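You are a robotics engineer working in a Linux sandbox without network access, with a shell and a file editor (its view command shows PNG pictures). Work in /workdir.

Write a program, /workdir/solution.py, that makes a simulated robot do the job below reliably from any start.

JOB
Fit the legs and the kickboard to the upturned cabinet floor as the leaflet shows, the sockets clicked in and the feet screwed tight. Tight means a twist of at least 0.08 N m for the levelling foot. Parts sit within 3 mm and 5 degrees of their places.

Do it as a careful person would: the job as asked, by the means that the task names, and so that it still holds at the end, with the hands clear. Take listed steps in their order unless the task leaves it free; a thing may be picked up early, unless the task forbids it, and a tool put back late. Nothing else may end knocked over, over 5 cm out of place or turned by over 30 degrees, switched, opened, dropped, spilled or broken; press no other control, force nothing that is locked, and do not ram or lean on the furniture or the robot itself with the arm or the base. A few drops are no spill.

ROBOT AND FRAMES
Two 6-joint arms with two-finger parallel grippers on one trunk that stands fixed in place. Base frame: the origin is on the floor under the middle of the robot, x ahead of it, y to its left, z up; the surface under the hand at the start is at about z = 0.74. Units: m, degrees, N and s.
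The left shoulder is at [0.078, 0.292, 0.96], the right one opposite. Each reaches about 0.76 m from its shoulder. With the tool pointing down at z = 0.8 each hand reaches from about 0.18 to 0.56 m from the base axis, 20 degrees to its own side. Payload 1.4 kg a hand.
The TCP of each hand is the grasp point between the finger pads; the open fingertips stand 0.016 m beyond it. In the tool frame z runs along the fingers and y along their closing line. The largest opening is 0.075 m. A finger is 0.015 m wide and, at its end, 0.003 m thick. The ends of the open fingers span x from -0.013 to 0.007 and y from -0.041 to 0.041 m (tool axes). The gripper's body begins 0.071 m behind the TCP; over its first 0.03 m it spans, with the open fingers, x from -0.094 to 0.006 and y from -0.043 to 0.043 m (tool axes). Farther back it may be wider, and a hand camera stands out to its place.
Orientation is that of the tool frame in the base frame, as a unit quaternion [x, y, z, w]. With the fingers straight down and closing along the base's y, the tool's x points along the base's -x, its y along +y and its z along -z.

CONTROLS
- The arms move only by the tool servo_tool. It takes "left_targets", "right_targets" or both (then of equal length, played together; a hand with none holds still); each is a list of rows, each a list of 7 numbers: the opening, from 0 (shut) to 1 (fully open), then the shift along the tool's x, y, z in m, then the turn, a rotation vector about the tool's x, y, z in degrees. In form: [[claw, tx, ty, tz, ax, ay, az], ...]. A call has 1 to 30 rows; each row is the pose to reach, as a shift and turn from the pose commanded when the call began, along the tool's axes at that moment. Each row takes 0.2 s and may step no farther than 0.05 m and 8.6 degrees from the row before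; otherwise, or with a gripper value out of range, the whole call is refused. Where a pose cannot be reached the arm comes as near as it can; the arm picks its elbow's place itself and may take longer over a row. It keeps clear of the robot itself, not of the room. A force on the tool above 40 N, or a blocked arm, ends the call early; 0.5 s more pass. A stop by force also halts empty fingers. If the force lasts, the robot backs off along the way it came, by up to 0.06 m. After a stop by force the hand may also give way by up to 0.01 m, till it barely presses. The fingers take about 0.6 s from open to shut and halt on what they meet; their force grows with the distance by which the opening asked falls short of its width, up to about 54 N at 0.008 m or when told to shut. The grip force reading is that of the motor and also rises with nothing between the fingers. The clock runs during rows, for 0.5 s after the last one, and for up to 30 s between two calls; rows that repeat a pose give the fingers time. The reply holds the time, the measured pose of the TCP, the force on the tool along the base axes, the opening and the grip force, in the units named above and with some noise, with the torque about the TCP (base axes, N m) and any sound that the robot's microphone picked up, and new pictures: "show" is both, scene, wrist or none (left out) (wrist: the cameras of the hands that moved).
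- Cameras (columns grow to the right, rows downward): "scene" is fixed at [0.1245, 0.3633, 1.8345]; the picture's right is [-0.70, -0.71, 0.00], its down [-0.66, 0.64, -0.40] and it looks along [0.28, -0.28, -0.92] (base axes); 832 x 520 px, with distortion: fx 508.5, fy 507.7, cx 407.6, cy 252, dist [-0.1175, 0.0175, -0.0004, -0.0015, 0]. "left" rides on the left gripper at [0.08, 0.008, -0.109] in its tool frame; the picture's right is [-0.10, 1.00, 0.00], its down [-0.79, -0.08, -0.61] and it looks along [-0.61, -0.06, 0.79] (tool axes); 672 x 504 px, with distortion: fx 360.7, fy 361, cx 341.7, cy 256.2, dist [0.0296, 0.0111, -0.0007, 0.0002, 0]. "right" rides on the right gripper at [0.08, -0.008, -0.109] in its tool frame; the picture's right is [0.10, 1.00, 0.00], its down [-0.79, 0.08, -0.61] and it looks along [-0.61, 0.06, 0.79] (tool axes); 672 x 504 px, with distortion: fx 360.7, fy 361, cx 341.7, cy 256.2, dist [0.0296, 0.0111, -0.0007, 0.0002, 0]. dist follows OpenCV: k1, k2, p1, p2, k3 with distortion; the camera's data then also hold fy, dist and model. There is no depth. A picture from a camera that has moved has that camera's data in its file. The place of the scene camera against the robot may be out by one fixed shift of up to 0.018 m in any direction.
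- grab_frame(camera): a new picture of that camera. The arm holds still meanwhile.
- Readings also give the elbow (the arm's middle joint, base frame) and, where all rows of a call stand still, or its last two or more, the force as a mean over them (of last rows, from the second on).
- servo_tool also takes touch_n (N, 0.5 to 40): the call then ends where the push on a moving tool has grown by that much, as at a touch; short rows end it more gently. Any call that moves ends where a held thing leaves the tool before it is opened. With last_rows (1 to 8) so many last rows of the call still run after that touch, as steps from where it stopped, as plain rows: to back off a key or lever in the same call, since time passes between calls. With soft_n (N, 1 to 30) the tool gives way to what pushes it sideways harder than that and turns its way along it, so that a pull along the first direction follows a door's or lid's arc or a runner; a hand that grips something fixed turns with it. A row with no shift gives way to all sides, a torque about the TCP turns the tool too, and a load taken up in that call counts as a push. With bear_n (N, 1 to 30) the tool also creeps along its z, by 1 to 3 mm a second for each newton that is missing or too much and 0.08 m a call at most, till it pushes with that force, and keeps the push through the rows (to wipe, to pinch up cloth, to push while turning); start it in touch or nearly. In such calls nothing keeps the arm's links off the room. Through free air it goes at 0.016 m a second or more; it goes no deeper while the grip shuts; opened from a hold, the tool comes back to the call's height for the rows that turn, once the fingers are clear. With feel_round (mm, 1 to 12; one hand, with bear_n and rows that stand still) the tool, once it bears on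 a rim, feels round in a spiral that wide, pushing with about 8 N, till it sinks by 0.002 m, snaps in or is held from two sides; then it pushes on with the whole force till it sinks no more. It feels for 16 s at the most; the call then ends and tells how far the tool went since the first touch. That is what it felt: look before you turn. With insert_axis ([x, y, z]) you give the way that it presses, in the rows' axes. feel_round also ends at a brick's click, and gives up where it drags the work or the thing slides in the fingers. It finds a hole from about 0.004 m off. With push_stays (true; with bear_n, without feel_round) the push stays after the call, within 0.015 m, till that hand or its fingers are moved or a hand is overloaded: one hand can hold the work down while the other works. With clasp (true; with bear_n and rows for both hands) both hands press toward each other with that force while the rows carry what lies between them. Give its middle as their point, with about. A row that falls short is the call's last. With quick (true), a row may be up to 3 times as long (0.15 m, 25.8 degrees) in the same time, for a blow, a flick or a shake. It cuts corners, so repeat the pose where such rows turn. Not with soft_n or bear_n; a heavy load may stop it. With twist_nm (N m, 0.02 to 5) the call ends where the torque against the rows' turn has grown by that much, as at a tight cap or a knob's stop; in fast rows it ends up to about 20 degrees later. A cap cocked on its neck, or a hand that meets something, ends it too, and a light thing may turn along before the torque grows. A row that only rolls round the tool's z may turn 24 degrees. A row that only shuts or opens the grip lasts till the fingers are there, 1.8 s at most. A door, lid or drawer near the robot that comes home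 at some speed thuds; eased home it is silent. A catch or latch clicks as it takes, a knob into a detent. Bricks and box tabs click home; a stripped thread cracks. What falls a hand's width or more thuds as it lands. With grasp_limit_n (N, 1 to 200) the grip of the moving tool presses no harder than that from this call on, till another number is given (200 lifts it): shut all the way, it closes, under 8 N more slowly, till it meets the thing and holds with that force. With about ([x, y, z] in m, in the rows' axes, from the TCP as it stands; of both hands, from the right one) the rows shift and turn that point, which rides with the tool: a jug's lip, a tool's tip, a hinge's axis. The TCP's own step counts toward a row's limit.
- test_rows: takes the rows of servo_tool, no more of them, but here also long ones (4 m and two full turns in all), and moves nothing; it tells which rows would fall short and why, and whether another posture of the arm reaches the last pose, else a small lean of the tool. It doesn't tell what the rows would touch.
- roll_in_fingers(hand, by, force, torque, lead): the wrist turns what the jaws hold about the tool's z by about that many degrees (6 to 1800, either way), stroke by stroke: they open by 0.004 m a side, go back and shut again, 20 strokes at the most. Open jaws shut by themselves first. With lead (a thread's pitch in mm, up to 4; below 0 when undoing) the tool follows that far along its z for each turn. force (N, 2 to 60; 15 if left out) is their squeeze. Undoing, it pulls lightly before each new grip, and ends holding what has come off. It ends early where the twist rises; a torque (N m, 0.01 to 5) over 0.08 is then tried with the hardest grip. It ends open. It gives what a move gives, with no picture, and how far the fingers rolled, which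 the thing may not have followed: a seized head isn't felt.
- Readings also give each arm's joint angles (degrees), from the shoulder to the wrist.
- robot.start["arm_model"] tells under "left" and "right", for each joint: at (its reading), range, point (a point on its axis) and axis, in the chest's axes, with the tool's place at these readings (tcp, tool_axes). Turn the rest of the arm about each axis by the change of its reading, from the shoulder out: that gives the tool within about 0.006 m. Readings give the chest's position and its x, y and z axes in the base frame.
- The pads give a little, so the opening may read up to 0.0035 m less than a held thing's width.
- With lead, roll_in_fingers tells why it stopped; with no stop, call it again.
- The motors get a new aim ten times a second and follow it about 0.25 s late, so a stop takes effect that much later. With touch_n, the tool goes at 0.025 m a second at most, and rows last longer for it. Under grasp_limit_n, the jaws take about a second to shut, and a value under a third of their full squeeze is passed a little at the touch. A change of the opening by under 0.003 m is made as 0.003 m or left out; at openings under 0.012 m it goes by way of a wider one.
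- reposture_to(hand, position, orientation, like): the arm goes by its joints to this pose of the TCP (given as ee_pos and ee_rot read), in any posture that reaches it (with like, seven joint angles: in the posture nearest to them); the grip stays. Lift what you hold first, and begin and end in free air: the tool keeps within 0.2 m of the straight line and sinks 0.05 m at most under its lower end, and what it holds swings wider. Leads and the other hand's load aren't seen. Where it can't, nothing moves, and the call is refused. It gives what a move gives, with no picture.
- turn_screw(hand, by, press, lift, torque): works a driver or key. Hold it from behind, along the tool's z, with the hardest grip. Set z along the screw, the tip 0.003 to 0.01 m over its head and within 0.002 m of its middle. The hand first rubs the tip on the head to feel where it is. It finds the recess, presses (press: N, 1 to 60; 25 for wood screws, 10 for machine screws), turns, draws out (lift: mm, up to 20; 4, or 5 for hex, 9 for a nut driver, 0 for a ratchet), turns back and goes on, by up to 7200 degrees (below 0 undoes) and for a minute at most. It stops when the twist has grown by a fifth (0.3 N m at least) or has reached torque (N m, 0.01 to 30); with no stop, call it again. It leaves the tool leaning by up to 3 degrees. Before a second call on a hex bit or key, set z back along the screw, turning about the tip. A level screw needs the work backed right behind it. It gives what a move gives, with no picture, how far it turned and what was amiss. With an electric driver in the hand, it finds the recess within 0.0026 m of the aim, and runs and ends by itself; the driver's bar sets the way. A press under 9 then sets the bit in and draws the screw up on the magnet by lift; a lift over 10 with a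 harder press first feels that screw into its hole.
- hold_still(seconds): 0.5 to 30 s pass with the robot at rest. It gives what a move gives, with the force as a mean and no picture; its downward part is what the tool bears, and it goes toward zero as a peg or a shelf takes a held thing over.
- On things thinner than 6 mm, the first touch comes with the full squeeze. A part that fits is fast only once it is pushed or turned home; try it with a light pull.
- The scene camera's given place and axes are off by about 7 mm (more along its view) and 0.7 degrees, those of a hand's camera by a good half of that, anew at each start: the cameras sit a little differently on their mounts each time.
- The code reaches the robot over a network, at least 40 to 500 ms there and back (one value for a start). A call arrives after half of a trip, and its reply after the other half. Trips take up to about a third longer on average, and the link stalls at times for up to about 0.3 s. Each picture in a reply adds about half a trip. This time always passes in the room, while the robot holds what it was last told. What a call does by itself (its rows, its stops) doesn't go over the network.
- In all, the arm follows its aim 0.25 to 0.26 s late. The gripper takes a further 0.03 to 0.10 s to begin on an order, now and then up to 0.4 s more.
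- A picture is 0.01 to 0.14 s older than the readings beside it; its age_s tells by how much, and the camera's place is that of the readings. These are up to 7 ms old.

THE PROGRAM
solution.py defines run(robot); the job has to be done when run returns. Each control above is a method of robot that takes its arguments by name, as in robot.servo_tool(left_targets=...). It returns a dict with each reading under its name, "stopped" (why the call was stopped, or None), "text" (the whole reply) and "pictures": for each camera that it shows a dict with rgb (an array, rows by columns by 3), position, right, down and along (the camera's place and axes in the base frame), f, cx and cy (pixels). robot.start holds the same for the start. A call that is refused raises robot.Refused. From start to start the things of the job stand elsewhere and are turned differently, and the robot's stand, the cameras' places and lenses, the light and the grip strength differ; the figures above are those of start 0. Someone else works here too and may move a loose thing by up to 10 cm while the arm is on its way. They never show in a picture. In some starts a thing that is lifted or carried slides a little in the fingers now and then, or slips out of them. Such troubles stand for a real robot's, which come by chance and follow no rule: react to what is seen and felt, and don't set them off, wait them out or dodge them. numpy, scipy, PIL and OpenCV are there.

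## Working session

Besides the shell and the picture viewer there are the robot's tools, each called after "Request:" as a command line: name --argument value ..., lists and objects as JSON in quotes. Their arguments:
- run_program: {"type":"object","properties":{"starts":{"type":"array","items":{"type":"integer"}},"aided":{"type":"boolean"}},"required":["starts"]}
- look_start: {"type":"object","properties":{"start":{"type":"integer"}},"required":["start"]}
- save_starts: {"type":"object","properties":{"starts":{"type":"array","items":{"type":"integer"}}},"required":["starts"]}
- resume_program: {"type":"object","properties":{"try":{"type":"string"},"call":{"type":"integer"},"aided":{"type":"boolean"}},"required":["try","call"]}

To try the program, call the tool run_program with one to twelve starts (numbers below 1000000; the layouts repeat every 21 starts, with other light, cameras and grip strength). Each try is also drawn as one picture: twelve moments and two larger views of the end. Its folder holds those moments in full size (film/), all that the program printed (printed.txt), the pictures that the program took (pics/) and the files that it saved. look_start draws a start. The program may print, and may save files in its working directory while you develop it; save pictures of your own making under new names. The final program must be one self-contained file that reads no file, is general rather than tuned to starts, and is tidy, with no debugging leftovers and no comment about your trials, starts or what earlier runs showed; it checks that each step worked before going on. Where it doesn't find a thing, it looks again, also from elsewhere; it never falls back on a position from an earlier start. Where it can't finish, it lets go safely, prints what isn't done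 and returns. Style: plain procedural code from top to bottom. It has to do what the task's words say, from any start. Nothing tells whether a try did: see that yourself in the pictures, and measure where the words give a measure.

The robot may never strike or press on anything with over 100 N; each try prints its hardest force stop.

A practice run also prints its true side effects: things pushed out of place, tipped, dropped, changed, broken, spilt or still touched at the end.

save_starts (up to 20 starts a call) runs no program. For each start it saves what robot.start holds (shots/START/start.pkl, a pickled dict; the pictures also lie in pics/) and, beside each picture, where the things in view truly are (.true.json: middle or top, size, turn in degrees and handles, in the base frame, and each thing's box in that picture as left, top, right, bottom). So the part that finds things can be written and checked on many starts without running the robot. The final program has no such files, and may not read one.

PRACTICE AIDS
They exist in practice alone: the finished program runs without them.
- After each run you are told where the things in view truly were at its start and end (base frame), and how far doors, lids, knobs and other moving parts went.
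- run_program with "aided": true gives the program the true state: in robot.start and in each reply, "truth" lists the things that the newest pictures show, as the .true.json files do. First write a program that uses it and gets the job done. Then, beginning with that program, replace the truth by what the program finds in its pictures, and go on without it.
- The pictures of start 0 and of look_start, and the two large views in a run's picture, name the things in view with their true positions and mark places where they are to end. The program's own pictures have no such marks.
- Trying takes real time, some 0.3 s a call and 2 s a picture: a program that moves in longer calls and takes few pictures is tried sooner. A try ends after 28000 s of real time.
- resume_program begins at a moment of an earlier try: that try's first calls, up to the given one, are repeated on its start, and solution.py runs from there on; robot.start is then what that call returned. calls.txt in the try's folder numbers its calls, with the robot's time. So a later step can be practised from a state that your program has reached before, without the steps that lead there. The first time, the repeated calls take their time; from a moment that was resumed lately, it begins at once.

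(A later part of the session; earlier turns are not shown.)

Request:
run_program --starts '[84,85,86,87,91,93,95,96,97,102,103,104]'

```text
start 84: the program ran to its end; ended at 2613 s after 1197 calls; force stops 0; side effects: none; picture: runs/048_start84/film.png
truly, at the start (base frame, m): cabinet floor middle [0.317, 0.049, 0.748], turned -93.0 degrees; cabinet leg middle [0.508, 0.284, 0.787], turned 170.0 degrees; cabinet leg middle [0.565, 0.135, 0.787], turned 162.0 degrees; cabinet leg middle [0.429, 0.325, 0.787], turned -28.0 degrees; cabinet leg middle [0.339, 0.521, 0.787], turned -50.0 degrees; plinth clip middle [0.285, -0.186, 0.748], turned -20.0 degrees; plinth clip middle [0.562, -0.202, 0.748], turned -11.0 degrees; green kickboard middle [0.509, 0.03, 0.803], turned -90.0 degrees; leg socket middle [0.214, 0.35, 0.759], turned 32.0 degrees; levelling foot middle [0.574, -0.118, 0.772], turned 23.0 degrees; leg socket middle [0.28, 0.447, 0.759], turned 91.0 degrees; levelling foot middle [0.342, -0.32, 0.772], turned -163.0 degrees; leg socket middle [0.347, 0.312, 0.759], turned 150.0 degrees; levelling foot middle [0.206, -0.189, 0.772], turned 159.0 degrees; leg socket middle [0.45, 0.465, 0.759], turned 35.0 degrees; levelling foot middle [0.393, -0.145, 0.772], turned -37.0 degrees
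truly, at the end (base frame, m): cabinet floor middle [0.314, 0.051, 0.748], turned -94.0 degrees; cabinet leg middle [0.374, 0.163, 0.809], turned 176.0 degrees; cabinet leg middle [0.232, -0.059, 0.809], turned 173.0 degrees; cabinet leg middle [0.358, -0.067, 0.808], turned -94.0 degrees; cabinet leg middle [0.247, 0.171, 0.808], turned -95.0 degrees; plinth clip middle [0.383, 0.162, 0.792], turned -94.0 degrees; plinth clip middle [0.368, -0.067, 0.792], turned -94.0 degrees; green kickboard middle [0.407, 0.045, 0.813], turned -94.0 degrees; leg socket middle [0.247, 0.171, 0.765], turned -4.0 degrees; levelling foot middle [0.247, 0.171, 0.858], turned 85.0 degrees; leg socket middle [0.374, 0.163, 0.765], turned 86.0 degrees; levelling foot middle [0.358, -0.067, 0.858], turned -124.0 degrees; leg socket middle [0.232, -0.058, 0.766], turned -4.0 degrees; levelling foot middle [0.232, -0.059, 0.859], turned -158.0 degrees; leg socket middle [0.358, -0.067, 0.765], turned -4.0 degrees; levelling foot middle [0.374, 0.163, 0.858], turned -4.0 degrees
Trouble: a socket isn't where it was.
Trouble: the socket doesn't go into its place.
Trouble: the socket doesn't go into its place.
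All parts are fitted.

start 85: the program ran to its end; ended at 2338 s after 910 calls; force stops 0; side effects: none; picture: runs/048_start85/film.png
truly, at the start (base frame, m): cabinet floor middle [0.381, 0.108, 0.748], turned -94.0 degrees; cabinet leg middle [0.285, 0.553, 0.787], turned 142.0 degrees; cabinet leg middle [0.555, 0.337, 0.787], turned 167.0 degrees; cabinet leg middle [0.402, 0.452, 0.787], turned 172.0 degrees; cabinet leg middle [0.58, 0.415, 0.787], turned 6.0 degrees; plinth clip middle [0.264, -0.141, 0.748], turned -78.0 degrees; plinth clip middle [0.635, -0.241, 0.748], turned 151.0 degrees; green kickboard middle [0.559, 0.13, 0.803], turned -90.0 degrees; leg socket middle [0.408, 0.361, 0.759], turned 23.0 degrees; levelling foot middle [0.616, -0.025, 0.772], turned -91.0 degrees; leg socket middle [0.298, 0.431, 0.759], turned -108.0 degrees; levelling foot middle [0.409, -0.296, 0.772], turned -68.0 degrees; leg socket middle [0.652, 0.271, 0.759], turned 153.0 degrees; levelling foot middle [0.522, -0.301, 0.772], turned 83.0 degrees; leg socket middle [0.699, 0.521, 0.759], turned -164.0 degrees; levelling foot middle [0.368, -0.142, 0.772], turned 87.0 degrees
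truly, at the end (base frame, m): cabinet floor middle [0.381, 0.109, 0.748], turned -93.0 degrees; cabinet leg middle [0.313, 0.228, 0.808], turned 84.0 degrees; cabinet leg middle [0.3, -0.002, 0.809], turned 174.0 degrees; cabinet leg middle [0.426, -0.009, 0.808], turned 84.0 degrees; cabinet leg middle [0.439, 0.221, 0.808], turned -3.0 degrees; plinth clip middle [0.449, 0.22, 0.792], turned -93.0 degrees; plinth clip middle [0.436, -0.009, 0.792], turned -94.0 degrees; green kickboard middle [0.474, 0.103, 0.814], turned -93.0 degrees; leg socket middle [0.313, 0.228, 0.765], turned -3.0 degrees; levelling foot middle [0.313, 0.228, 0.858], turned -65.0 degrees; leg socket middle [0.44, 0.221, 0.765], turned 177.0 degrees; levelling foot middle [0.3, -0.002, 0.858], turned -36.0 degrees; leg socket middle [0.427, -0.009, 0.765], turned 177.0 degrees; levelling foot middle [0.426, -0.009, 0.858], turned 84.0 degrees; leg socket middle [0.3, -0.002, 0.765], turned 87.0 degrees; levelling foot middle [0.439, 0.221, 0.858], turned 144.0 degrees
Trouble: the fingers missed the socket.
All parts are fitted.

start 86: the program ran to its end; ended at 3438 s after 1418 calls; force stops 1, the hardest at 40 N; side effects: none; picture: runs/048_start86/film.png
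truly, at the start (base frame, m): cabinet floor middle [0.419, 0.136, 0.748], turned -83.0 degrees; cabinet leg middle [0.675, 0.283, 0.787], turned -104.0 degrees; cabinet leg middle [0.602, 0.454, 0.787], turned 177.0 degrees; cabinet leg middle [0.411, 0.594, 0.787], turned 108.0 degrees; cabinet leg middle [0.672, 0.422, 0.787], turned -153.0 degrees; plinth clip middle [0.323, -0.297, 0.748], turned -101.0 degrees; plinth clip middle [0.326, -0.209, 0.748], turned 114.0 degrees; green kickboard middle [0.609, 0.13, 0.803], turned -90.0 degrees; leg socket middle [0.61, 0.567, 0.759], turned -144.0 degrees; levelling foot middle [0.415, -0.303, 0.772], turned 179.0 degrees; leg socket middle [0.35, 0.497, 0.759], turned -81.0 degrees; levelling foot middle [0.365, -0.1, 0.772], turned 22.0 degrees; leg socket middle [0.517, 0.416, 0.759], turned 53.0 degrees; levelling foot middle [0.557, -0.301, 0.772], turned -36.0 degrees; leg socket middle [0.509, 0.518, 0.759], turned 23.0 degrees; levelling foot middle [0.664, -0.262, 0.772], turned -47.0 degrees
truly, at the end (base frame, m): cabinet floor middle [0.419, 0.136, 0.748], turned -83.0 degrees; cabinet leg middle [0.331, 0.241, 0.809], turned -173.0 degrees; cabinet leg middle [0.457, 0.257, 0.809], turned 97.0 degrees; cabinet leg middle [0.359, 0.013, 0.809], turned 7.0 degrees; cabinet leg middle [0.484, 0.028, 0.808], turned 97.0 degrees; plinth clip middle [0.467, 0.258, 0.792], turned -83.0 degrees; plinth clip middle [0.496, 0.027, 0.792], turned -92.0 degrees; green kickboard middle [0.609, 0.13, 0.803], turned -90.0 degrees; leg socket middle [0.485, 0.028, 0.765], turned 97.0 degrees; levelling foot middle [0.415, -0.303, 0.772], turned 179.0 degrees; leg socket middle [0.359, 0.013, 0.765], turned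 -173.0 degrees; levelling foot middle [0.365, -0.1, 0.772], turned 22.0 degrees; leg socket middle [0.331, 0.241, 0.765], turned 7.0 degrees; levelling foot middle [0.485, 0.028, 0.858], turned 68.0 degrees; leg socket middle [0.457, 0.256, 0.765], turned 7.0 degrees; levelling foot middle [0.664, -0.262, 0.772], turned -47.0 degrees
Trouble: a foot isn't where it was.
Trouble: a foot isn't where it was.
Trouble: a foot isn't where it was.
Trouble: a foot isn't where it was.
Trouble: a foot isn't where it was.
Trouble: a foot isn't where it was.
Trouble: a foot isn't where it was.
Trouble: a foot isn't where it was.
Trouble: a foot isn't where it was.
Trouble: a foot isn't where it was.
Trouble: no hand can take a leg to its place.
Trouble: no hand can take a leg to its place.
Trouble: no hand can take a leg to its place.
Not done: 1 x leg not fitted, 3 x foot not fitted, 1 x board not fitted.

start 87: the program ran to its end; ended at 2070 s after 874 calls; force stops 0; side effects: none; picture: runs/048_start87/film.png
truly, at the start (base frame, m): cabinet floor middle [0.43, 0.08, 0.748], turned -90.0 degrees; cabinet leg middle [0.688, 0.168, 0.787], turned 151.0 degrees; cabinet leg middle [0.681, 0.384, 0.787], turned 151.0 degrees; cabinet leg middle [0.401, 0.426, 0.787], turned -60.0 degrees; plinth clip middle [0.369, -0.245, 0.748], turned 7.0 degrees; plinth clip middle [0.284, -0.206, 0.748], turned -36.0 degrees; green kickboard middle [0.609, 0.08, 0.803], turned -90.0 degrees; leg socket middle [0.5, 0.549, 0.759], turned 121.0 degrees; levelling foot middle [0.484, -0.125, 0.772], turned 51.0 degrees; leg socket middle [0.397, 0.334, 0.759], turned -59.0 degrees; levelling foot middle [0.69, -0.094, 0.772], turned -87.0 degrees; leg socket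 middle [0.72, 0.25, 0.759], turned 175.0 degrees; levelling foot middle [0.475, -0.365, 0.772], turned -132.0 degrees; leg socket middle [0.328, 0.445, 0.759], turned 8.0 degrees; levelling foot middle [0.656, -0.285, 0.772], turned -75.0 degrees
truly, at the end (base frame, m): cabinet floor middle [0.43, 0.079, 0.748], turned -90.0 degrees; cabinet leg middle [0.482, -0.035, 0.808], turned 90.0 degrees; cabinet leg middle [0.355, 0.194, 0.809], turned 177.0 degrees; cabinet leg middle [0.355, -0.036, 0.808], turned -92.0 degrees; cabinet leg middle [0.482, 0.194, 0.809], turned -92.0 degrees; plinth clip middle [0.492, -0.035, 0.792], turned -90.0 degrees; plinth clip middle [0.492, 0.194, 0.792], turned -90.0 degrees; green kickboard middle [0.523, 0.08, 0.814], turned -90.0 degrees; leg socket middle [0.482, 0.194, 0.765], turned 90.0 degrees; levelling foot middle [0.482, -0.035, 0.858], turned 0.0 degrees; leg socket middle [0.355, -0.036, 0.765], turned -90.0 degrees; levelling foot middle [0.482, 0.194, 0.858], turned -122.0 degrees; leg socket middle [0.482, -0.036, 0.765], turned 90.0 degrees; levelling foot middle [0.355, -0.036, 0.858], turned -92.0 degrees; leg socket middle [0.355, 0.194, 0.765], turned 0.0 degrees; levelling foot middle [0.355, 0.194, 0.858], turned -4.0 degrees
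All parts are fitted.

start 91: the program ran to its end; ended at 2383 s after 975 calls; force stops 0; side effects: none; picture: runs/048_start91/film.png
truly, at the start (base frame, m): cabinet floor middle [0.461, 0.073, 0.748], turned -88.0 degrees; cabinet leg middle [0.642, 0.311, 0.787], turned -131.0 degrees; cabinet leg middle [0.37, 0.417, 0.787], turned -139.0 degrees; cabinet leg middle [0.569, 0.35, 0.787], turned -72.0 degrees; cabinet leg middle [0.746, 0.228, 0.787], turned -138.0 degrees; plinth clip middle [0.453, -0.193, 0.748], turned 89.0 degrees; plinth clip middle [0.448, -0.324, 0.748], turned -170.0 degrees; green kickboard middle [0.659, 0.08, 0.803], turned -90.0 degrees; leg socket middle [0.679, 0.423, 0.759], turned 44.0 degrees; levelling foot middle [0.337, -0.123, 0.772], turned 25.0 degrees; leg socket middle [0.387, 0.318, 0.759], turned 163.0 degrees; levelling foot middle [0.44, -0.112, 0.772], turned -39.0 degrees; leg socket middle [0.489, 0.329, 0.759], turned -54.0 degrees; levelling foot middle [0.546, -0.364, 0.772], turned -10.0 degrees; leg socket middle [0.508, 0.488, 0.759], turned 60.0 degrees; levelling foot middle [0.352, -0.282, 0.772], turned -114.0 degrees
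truly, at the end (base frame, m): cabinet floor middle [0.461, 0.073, 0.748], turned -88.0 degrees; cabinet leg middle [0.517, -0.04, 0.808], turned -178.0 degrees; cabinet leg middle [0.381, 0.186, 0.809], turned 179.0 degrees; cabinet leg middle [0.508, 0.19, 0.808], turned -88.0 degrees; cabinet leg middle [0.39, -0.044, 0.808], turned 89.0 degrees; plinth clip middle [0.518, 0.19, 0.792], turned -89.0 degrees; plinth clip middle [0.526, -0.04, 0.792], turned -88.0 degrees; green kickboard middle [0.554, 0.075, 0.814], turned -88.0 degrees; leg socket middle [0.517, -0.04, 0.765], turned -88.0 degrees; levelling foot middle [0.38, 0.186, 0.859], turned 59.0 degrees; leg socket middle [0.39, -0.044, 0.765], turned 92.0 degrees; levelling foot middle [0.508, 0.19, 0.858], turned 62.0 degrees; leg socket middle [0.381, 0.185, 0.766], turned -88.0 degrees; levelling foot middle [0.39, -0.044, 0.858], turned 29.0 degrees; leg socket middle [0.509, 0.19, 0.765], turned 2.0 degrees; levelling foot middle [0.516, -0.04, 0.858], turned -146.0 degrees
Trouble: a socket isn't where it was.
Trouble: the board sticks in its stand.
All parts are fitted.

start 93: the program ran to its end; ended at 1917 s after 787 calls; force stops 0; side effects: none; picture: runs/048_start93/film.png
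truly, at the start (base frame, m): cabinet floor middle [0.38, 0.18, 0.748], turned -90.0 degrees; cabinet leg middle [0.262, 0.506, 0.787], turned 99.0 degrees; cabinet leg middle [0.654, 0.543, 0.787], turned -69.0 degrees; cabinet leg middle [0.468, 0.422, 0.787], turned -51.0 degrees; cabinet leg middle [0.583, 0.574, 0.787], turned -54.0 degrees; plinth clip middle [0.28, -0.07, 0.748], turned 36.0 degrees; plinth clip middle [0.278, -0.264, 0.748], turned -179.0 degrees; green kickboard middle [0.559, 0.18, 0.803], turned -90.0 degrees; leg socket middle [0.401, 0.563, 0.759], turned 143.0 degrees; levelling foot middle [0.246, 0.06, 0.772], turned -152.0 degrees; leg socket middle [0.574, 0.463, 0.759], turned -56.0 degrees; levelling foot middle [0.496, -0.009, 0.772], turned 61.0 degrees; leg socket middle [0.33, 0.414, 0.759], turned -112.0 degrees; levelling foot middle [0.618, -0.18, 0.772], turned -31.0 degrees; leg socket middle [0.671, 0.362, 0.759], turned -52.0 degrees; levelling foot middle [0.445, -0.271, 0.772], turned 173.0 degrees
truly, at the end (base frame, m): cabinet floor middle [0.38, 0.18, 0.748], turned -90.0 degrees; cabinet leg middle [0.306, 0.295, 0.809], turned 88.0 degrees; cabinet leg middle [0.432, 0.295, 0.808], turned 0.0 degrees; cabinet leg middle [0.432, 0.065, 0.808], turned -92.0 degrees; cabinet leg middle [0.306, 0.065, 0.809], turned -92.0 degrees; plinth clip middle [0.442, 0.065, 0.792], turned -90.0 degrees; plinth clip middle [0.442, 0.295, 0.792], turned -90.0 degrees; green kickboard middle [0.473, 0.18, 0.814], turned -90.0 degrees; leg socket middle [0.305, 0.065, 0.765], turned 90.0 degrees; levelling foot middle [0.432, 0.295, 0.858], turned -148.0 degrees; leg socket middle [0.433, 0.295, 0.765], turned -90.0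 degrees; levelling foot middle [0.306, 0.294, 0.858], turned -31.0 degrees; leg socket middle [0.432, 0.065, 0.765], turned 180.0 degrees; levelling foot middle [0.432, 0.065, 0.858], turned 29.0 degrees; leg socket middle [0.306, 0.295, 0.765], turned 0.0 degrees; levelling foot middle [0.306, 0.065, 0.858], turned -153.0 degrees
All parts are fitted.

start 95: the program ran to its end; ended at 4583 s after 1638 calls; force stops 0; side effects: lg foot1 on the floor; picture: runs/048_start95/film.png
truly, at the start (base frame, m): cabinet floor middle [0.339, -0.006, 0.748], turned -88.0 degrees; cabinet leg middle [0.59, 0.279, 0.787], turned -59.0 degrees; cabinet leg middle [0.432, 0.317, 0.787], turned 66.0 degrees; cabinet leg middle [0.333, 0.432, 0.787], turned 78.0 degrees; cabinet leg middle [0.585, 0.064, 0.787], turned -92.0 degrees; plinth clip middle [0.271, -0.256, 0.748], turned -80.0 degrees; plinth clip middle [0.23, -0.349, 0.748], turned -92.0 degrees; green kickboard middle [0.509, 0.03, 0.803], turned -90.0 degrees; leg socket middle [0.292, 0.323, 0.759], turned -129.0 degrees; levelling foot middle [0.211, -0.085, 0.772], turned -124.0 degrees; leg socket middle [0.432, 0.417, 0.759], turned 121.0 degrees; levelling foot middle [0.308, -0.395, 0.772], turned -17.0 degrees; leg socket middle [0.576, 0.386, 0.759], turned 74.0 degrees; levelling foot middle [0.388, -0.406, 0.772], turned -8.0 degrees; leg socket middle [0.224, 0.471, 0.759], turned -31.0 degrees; levelling foot middle [0.58, -0.29, 0.772], turned 157.0 degrees
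truly, at the end (base frame, m): cabinet floor middle [0.339, -0.006, 0.748], turned -88.0 degrees; cabinet leg middle [0.386, 0.112, 0.808], turned -87.0 degrees; cabinet leg middle [0.258, 0.106, 0.809], turned 3.0 degrees; cabinet leg middle [0.396, -0.119, 0.809], turned -90.0 degrees; plinth clip middle [0.406, -0.118, 0.792], turned -88.0 degrees; plinth clip middle [0.396, 0.113, 0.792], turned -87.0 degrees; green kickboard middle [0.509, 0.03, 0.803], turned -90.0 degrees; leg socket middle [0.386, 0.111, 0.765], turned 92.0 degrees; levelling foot middle [-0.414, -0.399, 0.032], turned 74.0 degrees; levelling foot middle [0.269, -0.124, 0.858], turned 61.0 degrees; leg socket middle [0.259, 0.106, 0.765], turned -88.0 degrees; levelling foot middle [0.395, -0.119, 0.858], turned -180.0 degrees
Trouble: the left arm was stopped: stopped in row 6 (left hand): the held thing left the tool; the commanded pose is now the measured one.
Trouble: the left arm was stopped: stopped in row 6 (left hand): the held thing left the tool; the commanded pose is now the measured one.
Trouble: the left arm was stopped: stopped in row 6 (left hand): the held thing left the tool; the commanded pose is now the measured one.
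Trouble: a socket isn't where it was.
Trouble: the right arm was stopped: stopped in row 9 (right hand): the held thing left the tool; the commanded pose is now the measured one.
Trouble: no hand can take a foot to its place.
Trouble: no hand can take a foot to its place.
Trouble: no hand can take a foot to its place.
Trouble: no hand can take a foot to its place.
Trouble: no hand can take a foot to its place.
Trouble: no hand can take a foot to its place.
Trouble: no hand can take a foot to its place.
Trouble: no hand can take a foot to its place.
Not done: 2 x foot not fitted, 1 x board not fitted.

start 96: the program ran to its end; ended at 1888 s after 840 calls; force stops 0; side effects: none; picture: runs/048_start96/film.png
truly, at the start (base frame, m): cabinet floor middle [0.377, 0.032, 0.748], turned -91.0 degrees; cabinet leg middle [0.675, 0.424, 0.787], turned -146.0 degrees; cabinet leg middle [0.533, 0.434, 0.787], turned 42.0 degrees; cabinet leg middle [0.678, 0.089, 0.787], turned 88.0 degrees; cabinet leg middle [0.63, 0.321, 0.787], turned -114.0 degrees; plinth clip middle [0.342, -0.19, 0.748], turned -173.0 degrees; plinth clip middle [0.315, -0.308, 0.748], turned 65.0 degrees; green kickboard middle [0.559, 0.03, 0.803], turned -90.0 degrees; leg socket middle [0.355, 0.29, 0.759], turned 36.0 degrees; levelling foot middle [0.593, -0.263, 0.772], turned 76.0 degrees; leg socket middle [0.281, 0.501, 0.759], turned 40.0 degrees; levelling foot middle [0.25, -0.19, 0.772], turned 86.0 degrees; leg socket middle [0.478, 0.306, 0.759], turned -152.0 degrees; levelling foot middle [0.635, -0.124, 0.772], turned -67.0 degrees; leg socket middle [0.444, 0.471, 0.759], turned -134.0 degrees; levelling foot middle [0.411, -0.397, 0.772],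 turned -2.0 degrees
truly, at the end (base frame, m): cabinet floor middle [0.377, 0.033, 0.748], turned -91.0 degrees; cabinet leg middle [0.3, -0.081, 0.808], turned 87.0 degrees; cabinet leg middle [0.431, 0.148, 0.808], turned -1.0 degrees; cabinet leg middle [0.427, -0.082, 0.809], turned -2.0 degrees; cabinet leg middle [0.304, 0.15, 0.809], turned -92.0 degrees; plinth clip middle [0.441, 0.147, 0.792], turned -93.0 degrees; plinth clip middle [0.437, -0.083, 0.792], turned -93.0 degrees; green kickboard middle [0.47, 0.03, 0.814], turned -91.0 degrees; leg socket middle [0.304, 0.149, 0.765], turned -1.0 degrees; levelling foot middle [0.427, -0.083, 0.858], turned 88.0 degrees; leg socket middle [0.3, -0.081, 0.765], turned -91.0 degrees; levelling foot middle [0.431, 0.148, 0.858], turned 90.0 degrees; leg socket middle [0.431, 0.147, 0.765], turned 179.0 degrees; levelling foot middle [0.304, 0.15, 0.858], turned 26.0 degrees; leg socket middle [0.427, -0.083, 0.765], turned 89.0 degrees; levelling foot middle [0.3, -0.081, 0.858], turned 57.0 degrees
All parts are fitted.

start 97: the program ran to its end; ended at 2228 s after 954 calls; force stops 0; side effects: none; picture: runs/048_start97/film.png
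truly, at the start (base frame, m): cabinet floor middle [0.431, 0.104, 0.748], turned -88.0 degrees; cabinet leg middle [0.666, 0.1, 0.787], turned -125.0 degrees; cabinet leg middle [0.74, 0.328, 0.787], turned -61.0 degrees; cabinet leg middle [0.467, 0.335, 0.787], turned 159.0 degrees; cabinet leg middle [0.617, 0.509, 0.787], turned -12.0 degrees; plinth clip middle [0.461, -0.373, 0.748], turned 170.0 degrees; plinth clip middle [0.556, -0.34, 0.748], turned 120.0 degrees; green kickboard middle [0.609, 0.08, 0.803], turned -90.0 degrees; leg socket middle [0.386, 0.558, 0.759], turned -145.0 degrees; levelling foot middle [0.64, -0.338, 0.772], turned -71.0 degrees; leg socket middle [0.336, 0.421, 0.759], turned -71.0 degrees; levelling foot middle [0.664, -0.207, 0.772], turned 153.0 degrees; leg socket middle [0.588, 0.368, 0.759], turned -126.0 degrees; levelling foot middle [0.316, -0.336, 0.772], turned -9.0 degrees; leg socket middle [0.497, 0.505, 0.759], turned 98.0 degrees; levelling foot middle [0.371, -0.162, 0.772], turned 115.0 degrees
truly, at the end (base frame, m): cabinet floor middle [0.431, 0.105, 0.748], turned -87.0 degrees; cabinet leg middle [0.362, -0.014, 0.808], turned 90.0 degrees; cabinet leg middle [0.351, 0.216, 0.808], turned -179.0 degrees; cabinet leg middle [0.477, 0.222, 0.808], turned -177.0 degrees; cabinet leg middle [0.488, -0.007, 0.808], turned 3.0 degrees; plinth clip middle [0.498, -0.007, 0.792], turned -87.0 degrees; plinth clip middle [0.487, 0.223, 0.792], turned -87.0 degrees; green kickboard middle [0.524, 0.109, 0.814], turned -87.0 degrees; leg socket middle [0.478, 0.222, 0.765], turned -177.0 degrees; levelling foot middle [0.488, -0.007, 0.858], turned 1.0 degrees; leg socket middle [0.351, 0.216, 0.765],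 turned -87.0 degrees; levelling foot middle [0.351, 0.216, 0.858], turned 175.0 degrees; leg socket middle [0.489, -0.008, 0.765], turned -177.0 degrees; levelling foot middle [0.362, -0.014, 0.858], turned 29.0 degrees; leg socket middle [0.362, -0.014, 0.765], turned 3.0 degrees; levelling foot middle [0.477, 0.222, 0.858], turned 94.0 degrees
All parts are fitted.

start 102: the program ran to its end; ended at 1984 s after 762 calls; force stops 0; side effects: none; picture: runs/048_start102/film.png
truly, at the start (base frame, m): cabinet floor middle [0.397, 0.132, 0.748], turned -91.0 degrees; cabinet leg middle [0.622, 0.19, 0.787], turned -128.0 degrees; cabinet leg middle [0.336, 0.519, 0.787], turned -82.0 degrees; cabinet leg middle [0.663, 0.288, 0.787], turned -92.0 degrees; cabinet leg middle [0.601, 0.543, 0.787], turned 1.0 degrees; plinth clip middle [0.281, -0.124, 0.748], turned 120.0 degrees; plinth clip middle [0.376, -0.161, 0.748], turned -156.0 degrees; green kickboard middle [0.559, 0.13, 0.803], turned -90.0 degrees; leg socket middle [0.65, 0.356, 0.759], turned 86.0 degrees; levelling foot middle [0.455, -0.14, 0.784], turned -90.0 degrees; leg socket middle [0.298, 0.39, 0.759], turned -2.0 degrees; levelling foot middle [0.402, -0.052, 0.772], turned -105.0 degrees; leg socket middle [0.493, 0.399, 0.759], turned -9.0 degrees; levelling foot middle [0.24, -0.219, 0.772], turned -115.0 degrees; leg socket middle [0.389, 0.419, 0.759], turned -51.0 degrees; levelling foot middle [0.588, -0.095, 0.772], turned -26.0 degrees
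truly, at the end (base frame, m): cabinet floor middle [0.397, 0.132, 0.748], turned -91.0 degrees; cabinet leg middle [0.447, 0.016, 0.808], turned -92.0 degrees; cabinet leg middle [0.319, 0.019, 0.808], turned 176.0 degrees; cabinet leg middle [0.452, 0.246, 0.809], turned -1.0 degrees; cabinet leg middle [0.325, 0.248, 0.809], turned -94.0 degrees; plinth clip middle [0.461, 0.246, 0.792], turned -89.0 degrees; plinth clip middle [0.457, 0.017, 0.792], turned -90.0 degrees; green kickboard middle [0.491, 0.132, 0.813], turned -91.0 degrees; leg socket middle [0.446, 0.016, 0.765], turned -1.0 degrees; levelling foot middle [0.447, 0.016, 0.858], turned -64.0 degrees; leg socket middle [0.319, 0.019, 0.765], turned -91.0 degrees; levelling foot middle [0.452, 0.246, 0.858], turned -62.0 degrees; leg socket middle [0.452, 0.245, 0.765], turned -1.0 degrees; levelling foot middle [0.319, 0.019, 0.858], turned -64.0 degrees; leg socket middle [0.325, 0.249, 0.765], turned -91.0 degrees; levelling foot middle [0.326, 0.248, 0.858], turned -58.0 degrees
All parts are fitted.

start 103: the program ran to its end; ended at 2341 s after 942 calls; force stops 0; side effects: none; picture: runs/048_start103/film.png
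truly, at the start (base frame, m): cabinet floor middle [0.414, 0.028, 0.748], turned -91.0 degrees; cabinet leg middle [0.332, 0.364, 0.787], turned -95.0 degrees; cabinet leg middle [0.689, 0.331, 0.787], turned -147.0 degrees; cabinet leg middle [0.441, 0.282, 0.787], turned 121.0 degrees; cabinet leg middle [0.599, 0.262, 0.787], turned -156.0 degrees; plinth clip middle [0.402, -0.234, 0.748], turned -58.0 degrees; plinth clip middle [0.334, -0.377, 0.748], turned 17.0 degrees; green kickboard middle [0.609, 0.03, 0.803], turned -90.0 degrees; leg socket middle [0.348, 0.298, 0.759], turned -100.0 degrees; levelling foot middle [0.297, -0.2, 0.772], turned -101.0 degrees; leg socket middle [0.442, 0.452, 0.759], turned -46.0 degrees; levelling foot middle [0.66, -0.356, 0.772], turned -21.0 degrees; leg socket middle [0.539, 0.335, 0.759], turned -92.0 degrees; levelling foot middle [0.486, -0.393, 0.772], turned 57.0 degrees; leg socket middle [0.536, 0.445, 0.759], turned -170.0 degrees; levelling foot middle [0.676, -0.044, 0.772], turned 117.0 degrees
truly, at the end (base frame, m): cabinet floor middle [0.415, 0.028, 0.748], turned -91.0 degrees; cabinet leg middle [0.338, -0.086, 0.808], turned 177.0 degrees; cabinet leg middle [0.466, -0.087, 0.808], turned 179.0 degrees; plinth clip middle [0.477, -0.087, 0.792], turned -90.0 degrees; green kickboard middle [0.51, 0.027, 0.813], turned -89.0 degrees; levelling foot middle [0.338, -0.086, 0.858], turned -93.0 degrees; levelling foot middle [0.465, 0.142, 0.859], turned 29.0 degrees; leg socket middle [0.465, -0.088, 0.765], turned -91.0 degrees; levelling foot middle [0.466, -0.087, 0.858], turned 149.0 degrees; leg socket middle [0.338, -0.086, 0.765], turned 89.0 degrees
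Trouble: a foot isn't where it was.
All parts are fitted.

start 104: the program ran to its end; ended at 2187 s after 937 calls; force stops 0; side effects: none; picture: runs/048_start104/film.png
truly, at the start (base frame, m): cabinet floor middle [0.432, 0.029, 0.748], turned 84.0 degrees; cabinet leg middle [0.774, 0.143, 0.787], turned 12.0 degrees; cabinet leg middle [0.303, 0.263, 0.787], turned 150.0 degrees; cabinet leg middle [0.477, 0.442, 0.787], turned 78.0 degrees; cabinet leg middle [0.512, 0.324, 0.787], turned 157.0 degrees; plinth clip middle [0.376, -0.392, 0.748], turned 12.0 degrees; plinth clip middle [0.303, -0.244, 0.748], turned 136.0 degrees; green kickboard middle [0.609, 0.03, 0.803], turned -90.0 degrees; leg socket middle [0.631, 0.29, 0.759], turned -149.0 degrees; levelling foot middle [0.669, -0.189, 0.772], turned 64.0 degrees; leg socket middle [0.656, 0.437, 0.759], turned -11.0 degrees; levelling foot middle [0.518, -0.404, 0.772], turned -167.0 degrees; leg socket middle [0.735, 0.06, 0.759], turned -32.0 degrees; levelling foot middle [0.688, -0.313, 0.772], turned 89.0 degrees; leg socket middle [0.37, 0.365, 0.759], turned -51.0 degrees; levelling foot middle [0.415, -0.243, 0.772], turned 142.0 degrees
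truly, at the end (base frame, m): cabinet floor middle [0.432, 0.029, 0.748], turned 84.0 degrees; cabinet leg middle [0.494, -0.094, 0.808], turned -10.0 degrees; cabinet leg middle [0.519, 0.134, 0.809], turned 174.0 degrees; cabinet leg middle [0.368, -0.08, 0.808], turned -6.0 degrees; cabinet leg middle [0.394, 0.149, 0.808], turned 174.0 degrees; plinth clip middle [0.357, -0.08, 0.792], turned 87.0 degrees; plinth clip middle [0.382, 0.149, 0.792], turned 88.0 degrees; green kickboard middle [0.337, 0.035, 0.813], turned 84.0 degrees; leg socket middle [0.393, 0.149, 0.765], turned 174.0 degrees; levelling foot middle [0.394, 0.149, 0.858], turned 145.0 degrees; leg socket middle [0.494, -0.094, 0.765], turned -6.0 degrees; levelling foot middle [0.368, -0.08, 0.858], turned -96.0 degrees; leg socket middle [0.519, 0.134, 0.765], turned -96.0 degrees; levelling foot middle [0.494, -0.094, 0.858], turned 174.0 degrees; leg socket middle [0.367, -0.08, 0.765], turned -96.0 degrees; levelling foot middle [0.519, 0.134, 0.858], turned 114.0 degrees
Trouble: the left arm was stopped: out of reach.
All parts are fitted.
```

```bash
cd /workdir/tmp; python3 sm.py '048_start86' '048_start95' | cut -c1-200
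```

```text
== 048_start86
100 210s socket(583,592) l>N s30 p30 gra1
121 280s socket(383,183) l>3 s10 p28 gra1 hov2 lan1 snap
142 324s socket(482,537) l>2 s10 p28 gra1 hov2 lan1 snap
166 371s socket(326,512) l>1 s10 p28 gra1 hov3 lan1 snap
190 419s socket(497,437) l>0 s10 p28 gra2 hov3 lan1 snap
218 474s leg(579,479) l>3 s20 p61
219 482s leg(652,449) l>3 s35 p62 gra1 hov7 lan1 pus1
254 549s leg(582,480) l>2 s20 p61 gra2 hov3 lan1 pus1
283 610s leg(383,611) l>1 s10 p60 gra1 hov1 lan1 pus1
307 659s leg(659,310) l>0 s30 p61
308 666s leg(663,310) l>0 s30 p61
310 669s leg(663,310) l>0 s30 p61 gra3 hov1 lan1 pus1
334 719s clip(341,-192) l>3 s40 p15 gra1 hov2 lan1 pus1
361 780s clip(322,-281) r>N s12 p16 gra1
383 829s clip(346,107) l>2 s12 p13 gra1 hov2 lan1 pus1
411 890s foot(567,-279) r>3 s30 p53 gra1 hov2 lan1 pus1
439 952s screw l n27 p12 strokes 1 h 14,14 !stop:the force on the tool passed TROUBLE a foot isn't where it was
499 1095s screw l n27 p12 strokes 0 h 15 TROUBLE a foot isn't where it was
551 1220s screw l n25 p16 strokes 0 h 14 TROUBLE a foot isn't where it was
602 1339s screw l n25 p16 strokes 0 h  TROUBLE a foot isn't where it was
648 1446s screw l n25 p16 strokes 0 h  TROUBLE a foot isn't where it was
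696 1556s screw l n25 p16 strokes 0 h 14 TROUBLE a foot isn't where it was
808 1836s screw l n22 p16 strokes 0 h  TROUBLE a foot isn't where it was
920 2130s screw l n23 p16 strokes 0 h  TROUBLE a foot isn't where it was
1027 2419s screw l n22 p16 strokes 0 h  TROUBLE a foot isn't where it was
1134 2700s screw l n22 p16 strokes 0 h  TROUBLE a foot isn't where it was
1247 3007s screw l n27 p40 strokes 22 h 13,13,12,10,8,6,5,3,5 !stop:the arm was blocked (hand on
1320 3203s TROUBLE no hand can take a leg to its place
1370 3316s TROUBLE no hand can take a leg to its place
1416 3424s TROUBLE no hand can take a leg to its place
1418 3438s cpu 406 s
== 048_start95
95 210s socket(582,368) l>3 s20 p29 gra1 hov2 lan1 snap
121 292s socket(439,404) l>2 s10 p28 gra1 hov1 lan1 snap
141 339s socket(295,315) l>1 s10 p28 gra1 !stop:the held thing left the tool TROUBLE the left arm was stopped: stopped in row 6 (left h
198 464s socket(324,285) l>1 s10 p28 gra1 !stop:the held thing left the tool TROUBLE the left arm was stopped: stopped in row 6 (left h
253 600s socket(348,282) l>1 s10 p28 gra1 hov6 lan1 snap
284 678s socket(232,464) l>0 s10 p28 gra1 !stop:the held thing left the tool TROUBLE the left arm was stopped: stopped in row 6 (left h
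343 812s socket(233,462) l>0 s5 p27 TROUBLE a socket isn't where it was
395 935s socket(233,462) l>0 s10 p28 gra1 hov2 lan1 snap
418 988s leg(579,46) l>3 s25 p61 gra1 hov1 lan1 pus1
443 1047s leg(592,261) l>2 s15 p60 gra1 hov1 lan1 pus1
464 1099s leg(436,304) l>1 s10 p60 gra1 hov1 lan1 pus1
485 1143s leg(340,422) l>0 s10 p60 gra1 hov1 lan1 pus1
507 1191s clip(246,-263) r>3 s0 p11 gra3 hov2 lan1 pus1
537 1256s foot(288,-403) r>N s10 p52 gra1 !thud, thud !thud !stop:the held thing left the tool TROUBLE the right arm was stopped: stopped in row 9 (right
647 1582s clip(202,-355) r>N s12 p12 gra1
670 1660s clip(355,18) l>2 s12 p13 gra1 hov3 lan1 pus1
701 1727s foot(562,-306) r>3 s10 p52 gra1 hov3 lan1 pus1
729 1795s screw r n27 p0 strokes 21 h 13,14,12,11,9,7,6,4,2
790 1951s foot(369,-417) r>1 s10 p52 gra1 hov1 lan1 pus1
812 2000s screw r n27 p0 strokes 28 h 13,13,11,10,8,6,4,2,2
878 2157s TROUBLE no hand can take a foot to its place
987 2492s TROUBLE no hand can take a foot to its place
1097 2836s TROUBLE no hand can take a foot to its place
1203 3175s TROUBLE no hand can take a foot to its place
1313 3520s TROUBLE no hand can take a foot to its place
1425 3875s TROUBLE no hand can take a foot to its place
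1534 4218s TROUBLE no hand can take a foot to its place
1636 4548s TROUBLE no hand can take a foot to its place
1638 4583s cpu 2031 s
```

View /workdir/runs/048_start86/film.png

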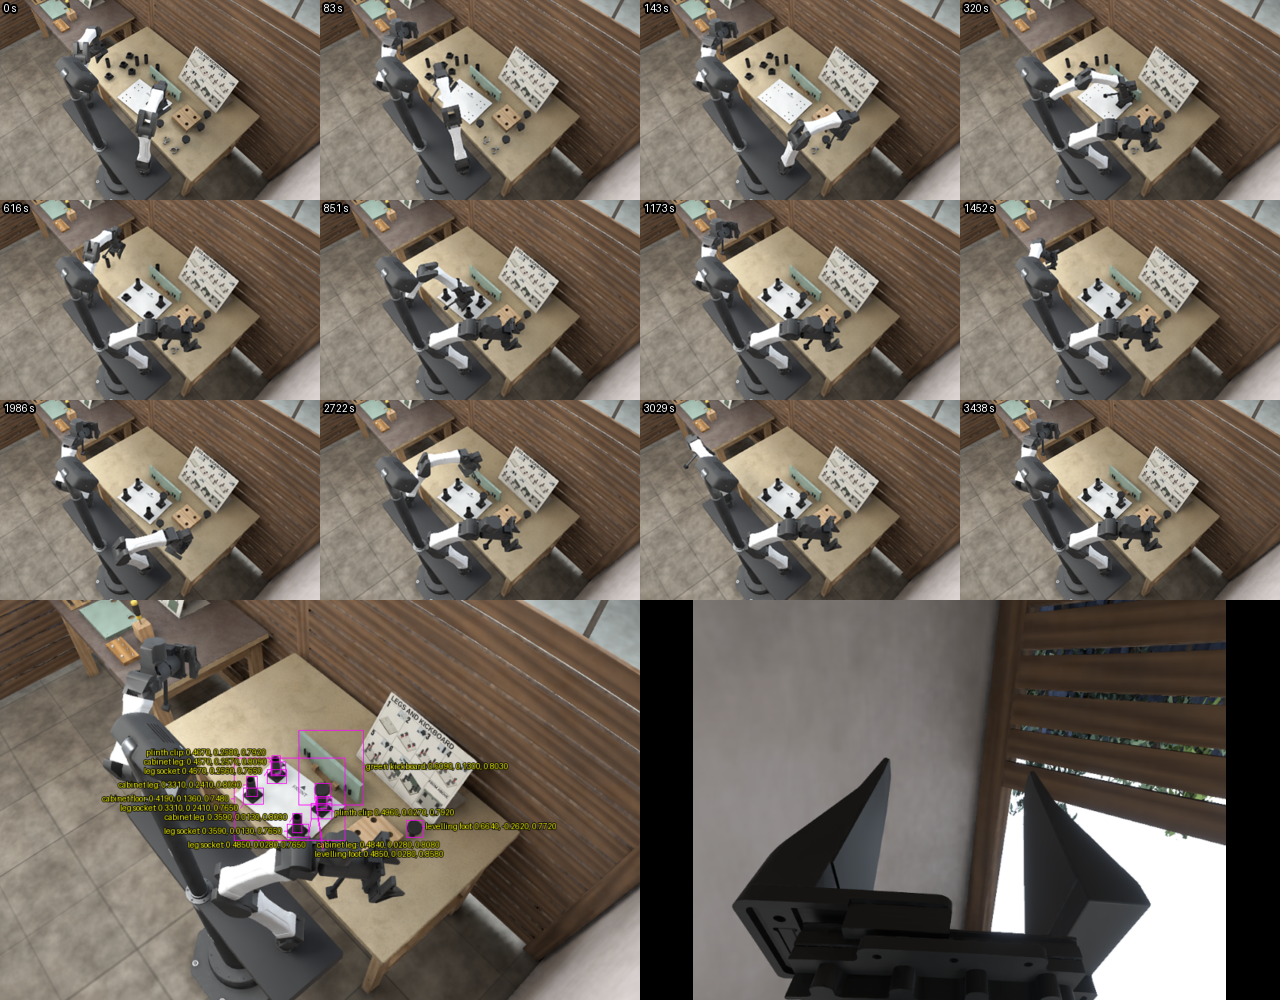

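```bash
cd /workdir/tmp; cat lg.sh; bash lg.sh 048_start86 434 505 230 | grep -v "resync\|confirm\| part "; ls ../runs/048_start86/fits | awk -F_ '$1>=435 && $1<=505' | tr '\n' ' '
```

```text
#!/bin/bash
# lg.sh RUN from to
awk -v a=$2 -v b=$3 '$1>=a && $1<=b' /workdir/runs/$1/out.txt | grep -v -E "s confirm|s part |s leaflet" | sed -E 's/ sd \[[^]]*\]//; s/  +/ /g; s/\[ /[/g; s/\. / /g; s/\.\]/]/g' | cut -c1-${4:-190}
434 944s lower 14 0 err -1.4 -1.4 13.9 -0.3 0.4 -0.2 lag 0.2 -1.9 1 -2.2 -0.8 -0.6 F 8 6 2 T -0.13 0.14 -0.03
435 946s lower 10 0 err -1.8 -1.7 13.2 -0.2 0.3 -0.1 lag 0.2 -0.6 1 -2.4 -0.8 -0.5 F 7 5 5 T -0.22 0.22 -0.08
436 947s fit m foot 0.94 89 d [0.1 0.1 -0.1 0 0.1 0.1] at [480.7 47.7 838.1] 99.4 0.2
436 947s fit floor holes 0.79 315 d [0.3 -0.7 -1.8 0.2 -0.1 0 ] at [482.2 49.1 754.2] -80.6 0.3
436 947s pushed foot [-1.9 -1.2 1.5 -0.1 0.3 -0 ]
438 950s open r tcp [475.9 42.8 893.5] lag [0.2 -0.9 0.1 -0.9 -0.2 0 ] F [0.6 0.6 -0.7] T [-0.03, 0.05, -0.05] o 73.2 0.2
439 952s fit floor holes 0.83 263 d [0.6 1 -1.8 0.3 -0.1 0 ] at [482.9 50.1 754.2] -80.6 0.3
439 952s fit m foot 0.95 122 d [-2.9 -2.2 3 -0.8 0.8 0.2] at [479.8 47.4 839.6] 99.6 0.9
439 952s seated? foot [1.7 -3.2 15 -0.9 -0.7 0 ] -179.82
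439 952s STATE step
439 952s STROKE left 27 12
442 964s fit m foot 0.95 109 d [0.8 -4.3 2 0.1 -0.1 0.6] at [483.7 45.8 840.3] 100.2 0.2
442 964s foot height 14.01
445 972s fit m foot 0.89 108 d [-0.8 -0.8 1.6 -0.1 0.7 -0.2] at [482.9 45 839.9] 100.0 0.7
445 972s foot height 13.62
446 974s shut l tcp [493.9 38.4 903.2] lag [-0.1 0.8 0.2 0.8 0.4 0.5] F [-1.3 0.7 1.1] T [-0.05, 0.03, -0.01] o 54.1 15.7
448 979s ! servo_tool {'stopped': 'stopped in row 9 (left hand): the force on the tool passed its limit at 40 N (the readings are from after the stop); the commanded pose is now the measured one', 'stopped in row 9 (left hand)': '
448 981s turned l tcp [494 17.7 892.3] err [1.8 -15.9 -9.2 -5 -0.4 32.9] lag [0 0 0 0 0 0] F [7.1 -4.5 2.4] T [-0.02, -0.08, -0.11] o 53.4 10.8
451 990s fit m foot 0.14 17 d [1.7 -1.4 -0.2 0 0.2 1.7] at [484.6 43.6 836.7] 101.7 0.2
451 990s fit m foot 0.31 45 d [6.8 -4.1 -6.5 0.2 0.4 -12.7] at [495.7 40.9 830.4] 87.3 0.5
451 990s fit m foot 0.22 32 d [6.5 -10.2 -3.7 1 0.3 -2.2] at [492.5 39.9 833.3] 97.8 1.1
451 990s fit m foot 0.14 16 d [2.3 -5.2 -2.4 0.7 0.2 -1.7] at [482.2 45 834.5] 98.3 0.7
451 990s fit m foot 0.15 17 d [3.3 -2 -1 -0.1 0.4 27.3] at [480.2 42.9 836 ] 127.3 0.4
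451 990s fit m foot 0.50 65 d [3.2 -11.3 6.9 1 0.4 -11.6] at [483.1 28.4 843.9] 88.4 1.1
451 990s fit m foot 0.47 65 d [2.3 -5.7 1.6 2.1 0.9 -14.8] at [488.3 34.1 838.6] 85.2 2.3
451 990s TROUBLE a foot isn't where it was
499 1095s WORLD floor[410, 153, 748] block[550, -158, 761] board[606, 154, 802] stand[605, 155, 755] leaflet[835, -40, 872] foot[366, -85, 771] foot[425, -286, 772] foot[672, -234, 771]
499 1095s STATE step
499 1095s STROKE left 27 12
501 1106s fit m foot 0.14 17 d [0.4 -1.1 -1.7 0 0.3 -1.4] at [480.3 41.4 835.3] 98.5 0.3
501 1106s fit m foot 0.71 89 d [0.9 -9 4.4 3.6 -0.4 -10.5] at [486.8 33.4 841.3] 89.3 3.6
501 1106s foot height 15.05
504 1114s fit m foot 0.09 13 d [1.3 0.5 1.2 0.1 0.4 -5.7] at [488.1 34 839.5] 83.6 0.4
504 1114s fit m foot 0.14 21 d [6.6 -2.2 -1.2 -0.4 -0.5 -15.1] at [499.4 31.2 837.1] 74.2 0.7
504 1114s fit m foot 0.11 17 d [0.8 0.1 1.8 -0.4 -0.1 3.1] at [490.6 38.7 840.1] 92.4 0.4
504 1114s fit m foot 0.12 17 d [-3.1 -0.5 0.9 -0.5 -1.5 -13.9] at [480.7 38.1 839.2] 75.4 1.6
504 1114s fit m foot 0.08 12 d [-4.6 -4.5 3.4 1 -0.6 9 ] at [476.2 28.9 841.7] 98.3 1.2
504 1114s fit m foot 0.26 36 d [-0.2 -11.2 7.1 -1.9 -1 -3.6] at [483.6 17.1 845.4] 85.7 2.1
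504 1114s fit m foot 0.39 63 d [1.7 -9 7.7 3.3 0.9 -11.5] at [491.5 19.3 846 ] 77.8 3.5
504 1114s TROUBLE a foot isn't where it was
0436_163_m_foot.jpg 0436_164_floor_holes.jpg 0439_165_floor_holes.jpg 0439_166_m_foot.jpg 0442_167_m_foot.jpg 0445_168_m_foot.jpg 0451_169_m_foot.jpg 0451_170_m_foot.jpg 0451_171_m_foot.jpg 0451_172_m_foot.jpg 0451_173_m_foot.jpg 0451_174_m_foot.jpg 0451_175_m_foot.jpg 0501_176_m_foot.jpg 0501_177_m_foot.jpg 0504_178_m_foot.jpg 0504_179_m_foot.jpg 0504_180_m_foot.jpg 0504_181_m_foot.jpg 0504_182_m_foot.jpg 0504_183_m_foot.jpg 0504_184_m_foot.jpg 
```

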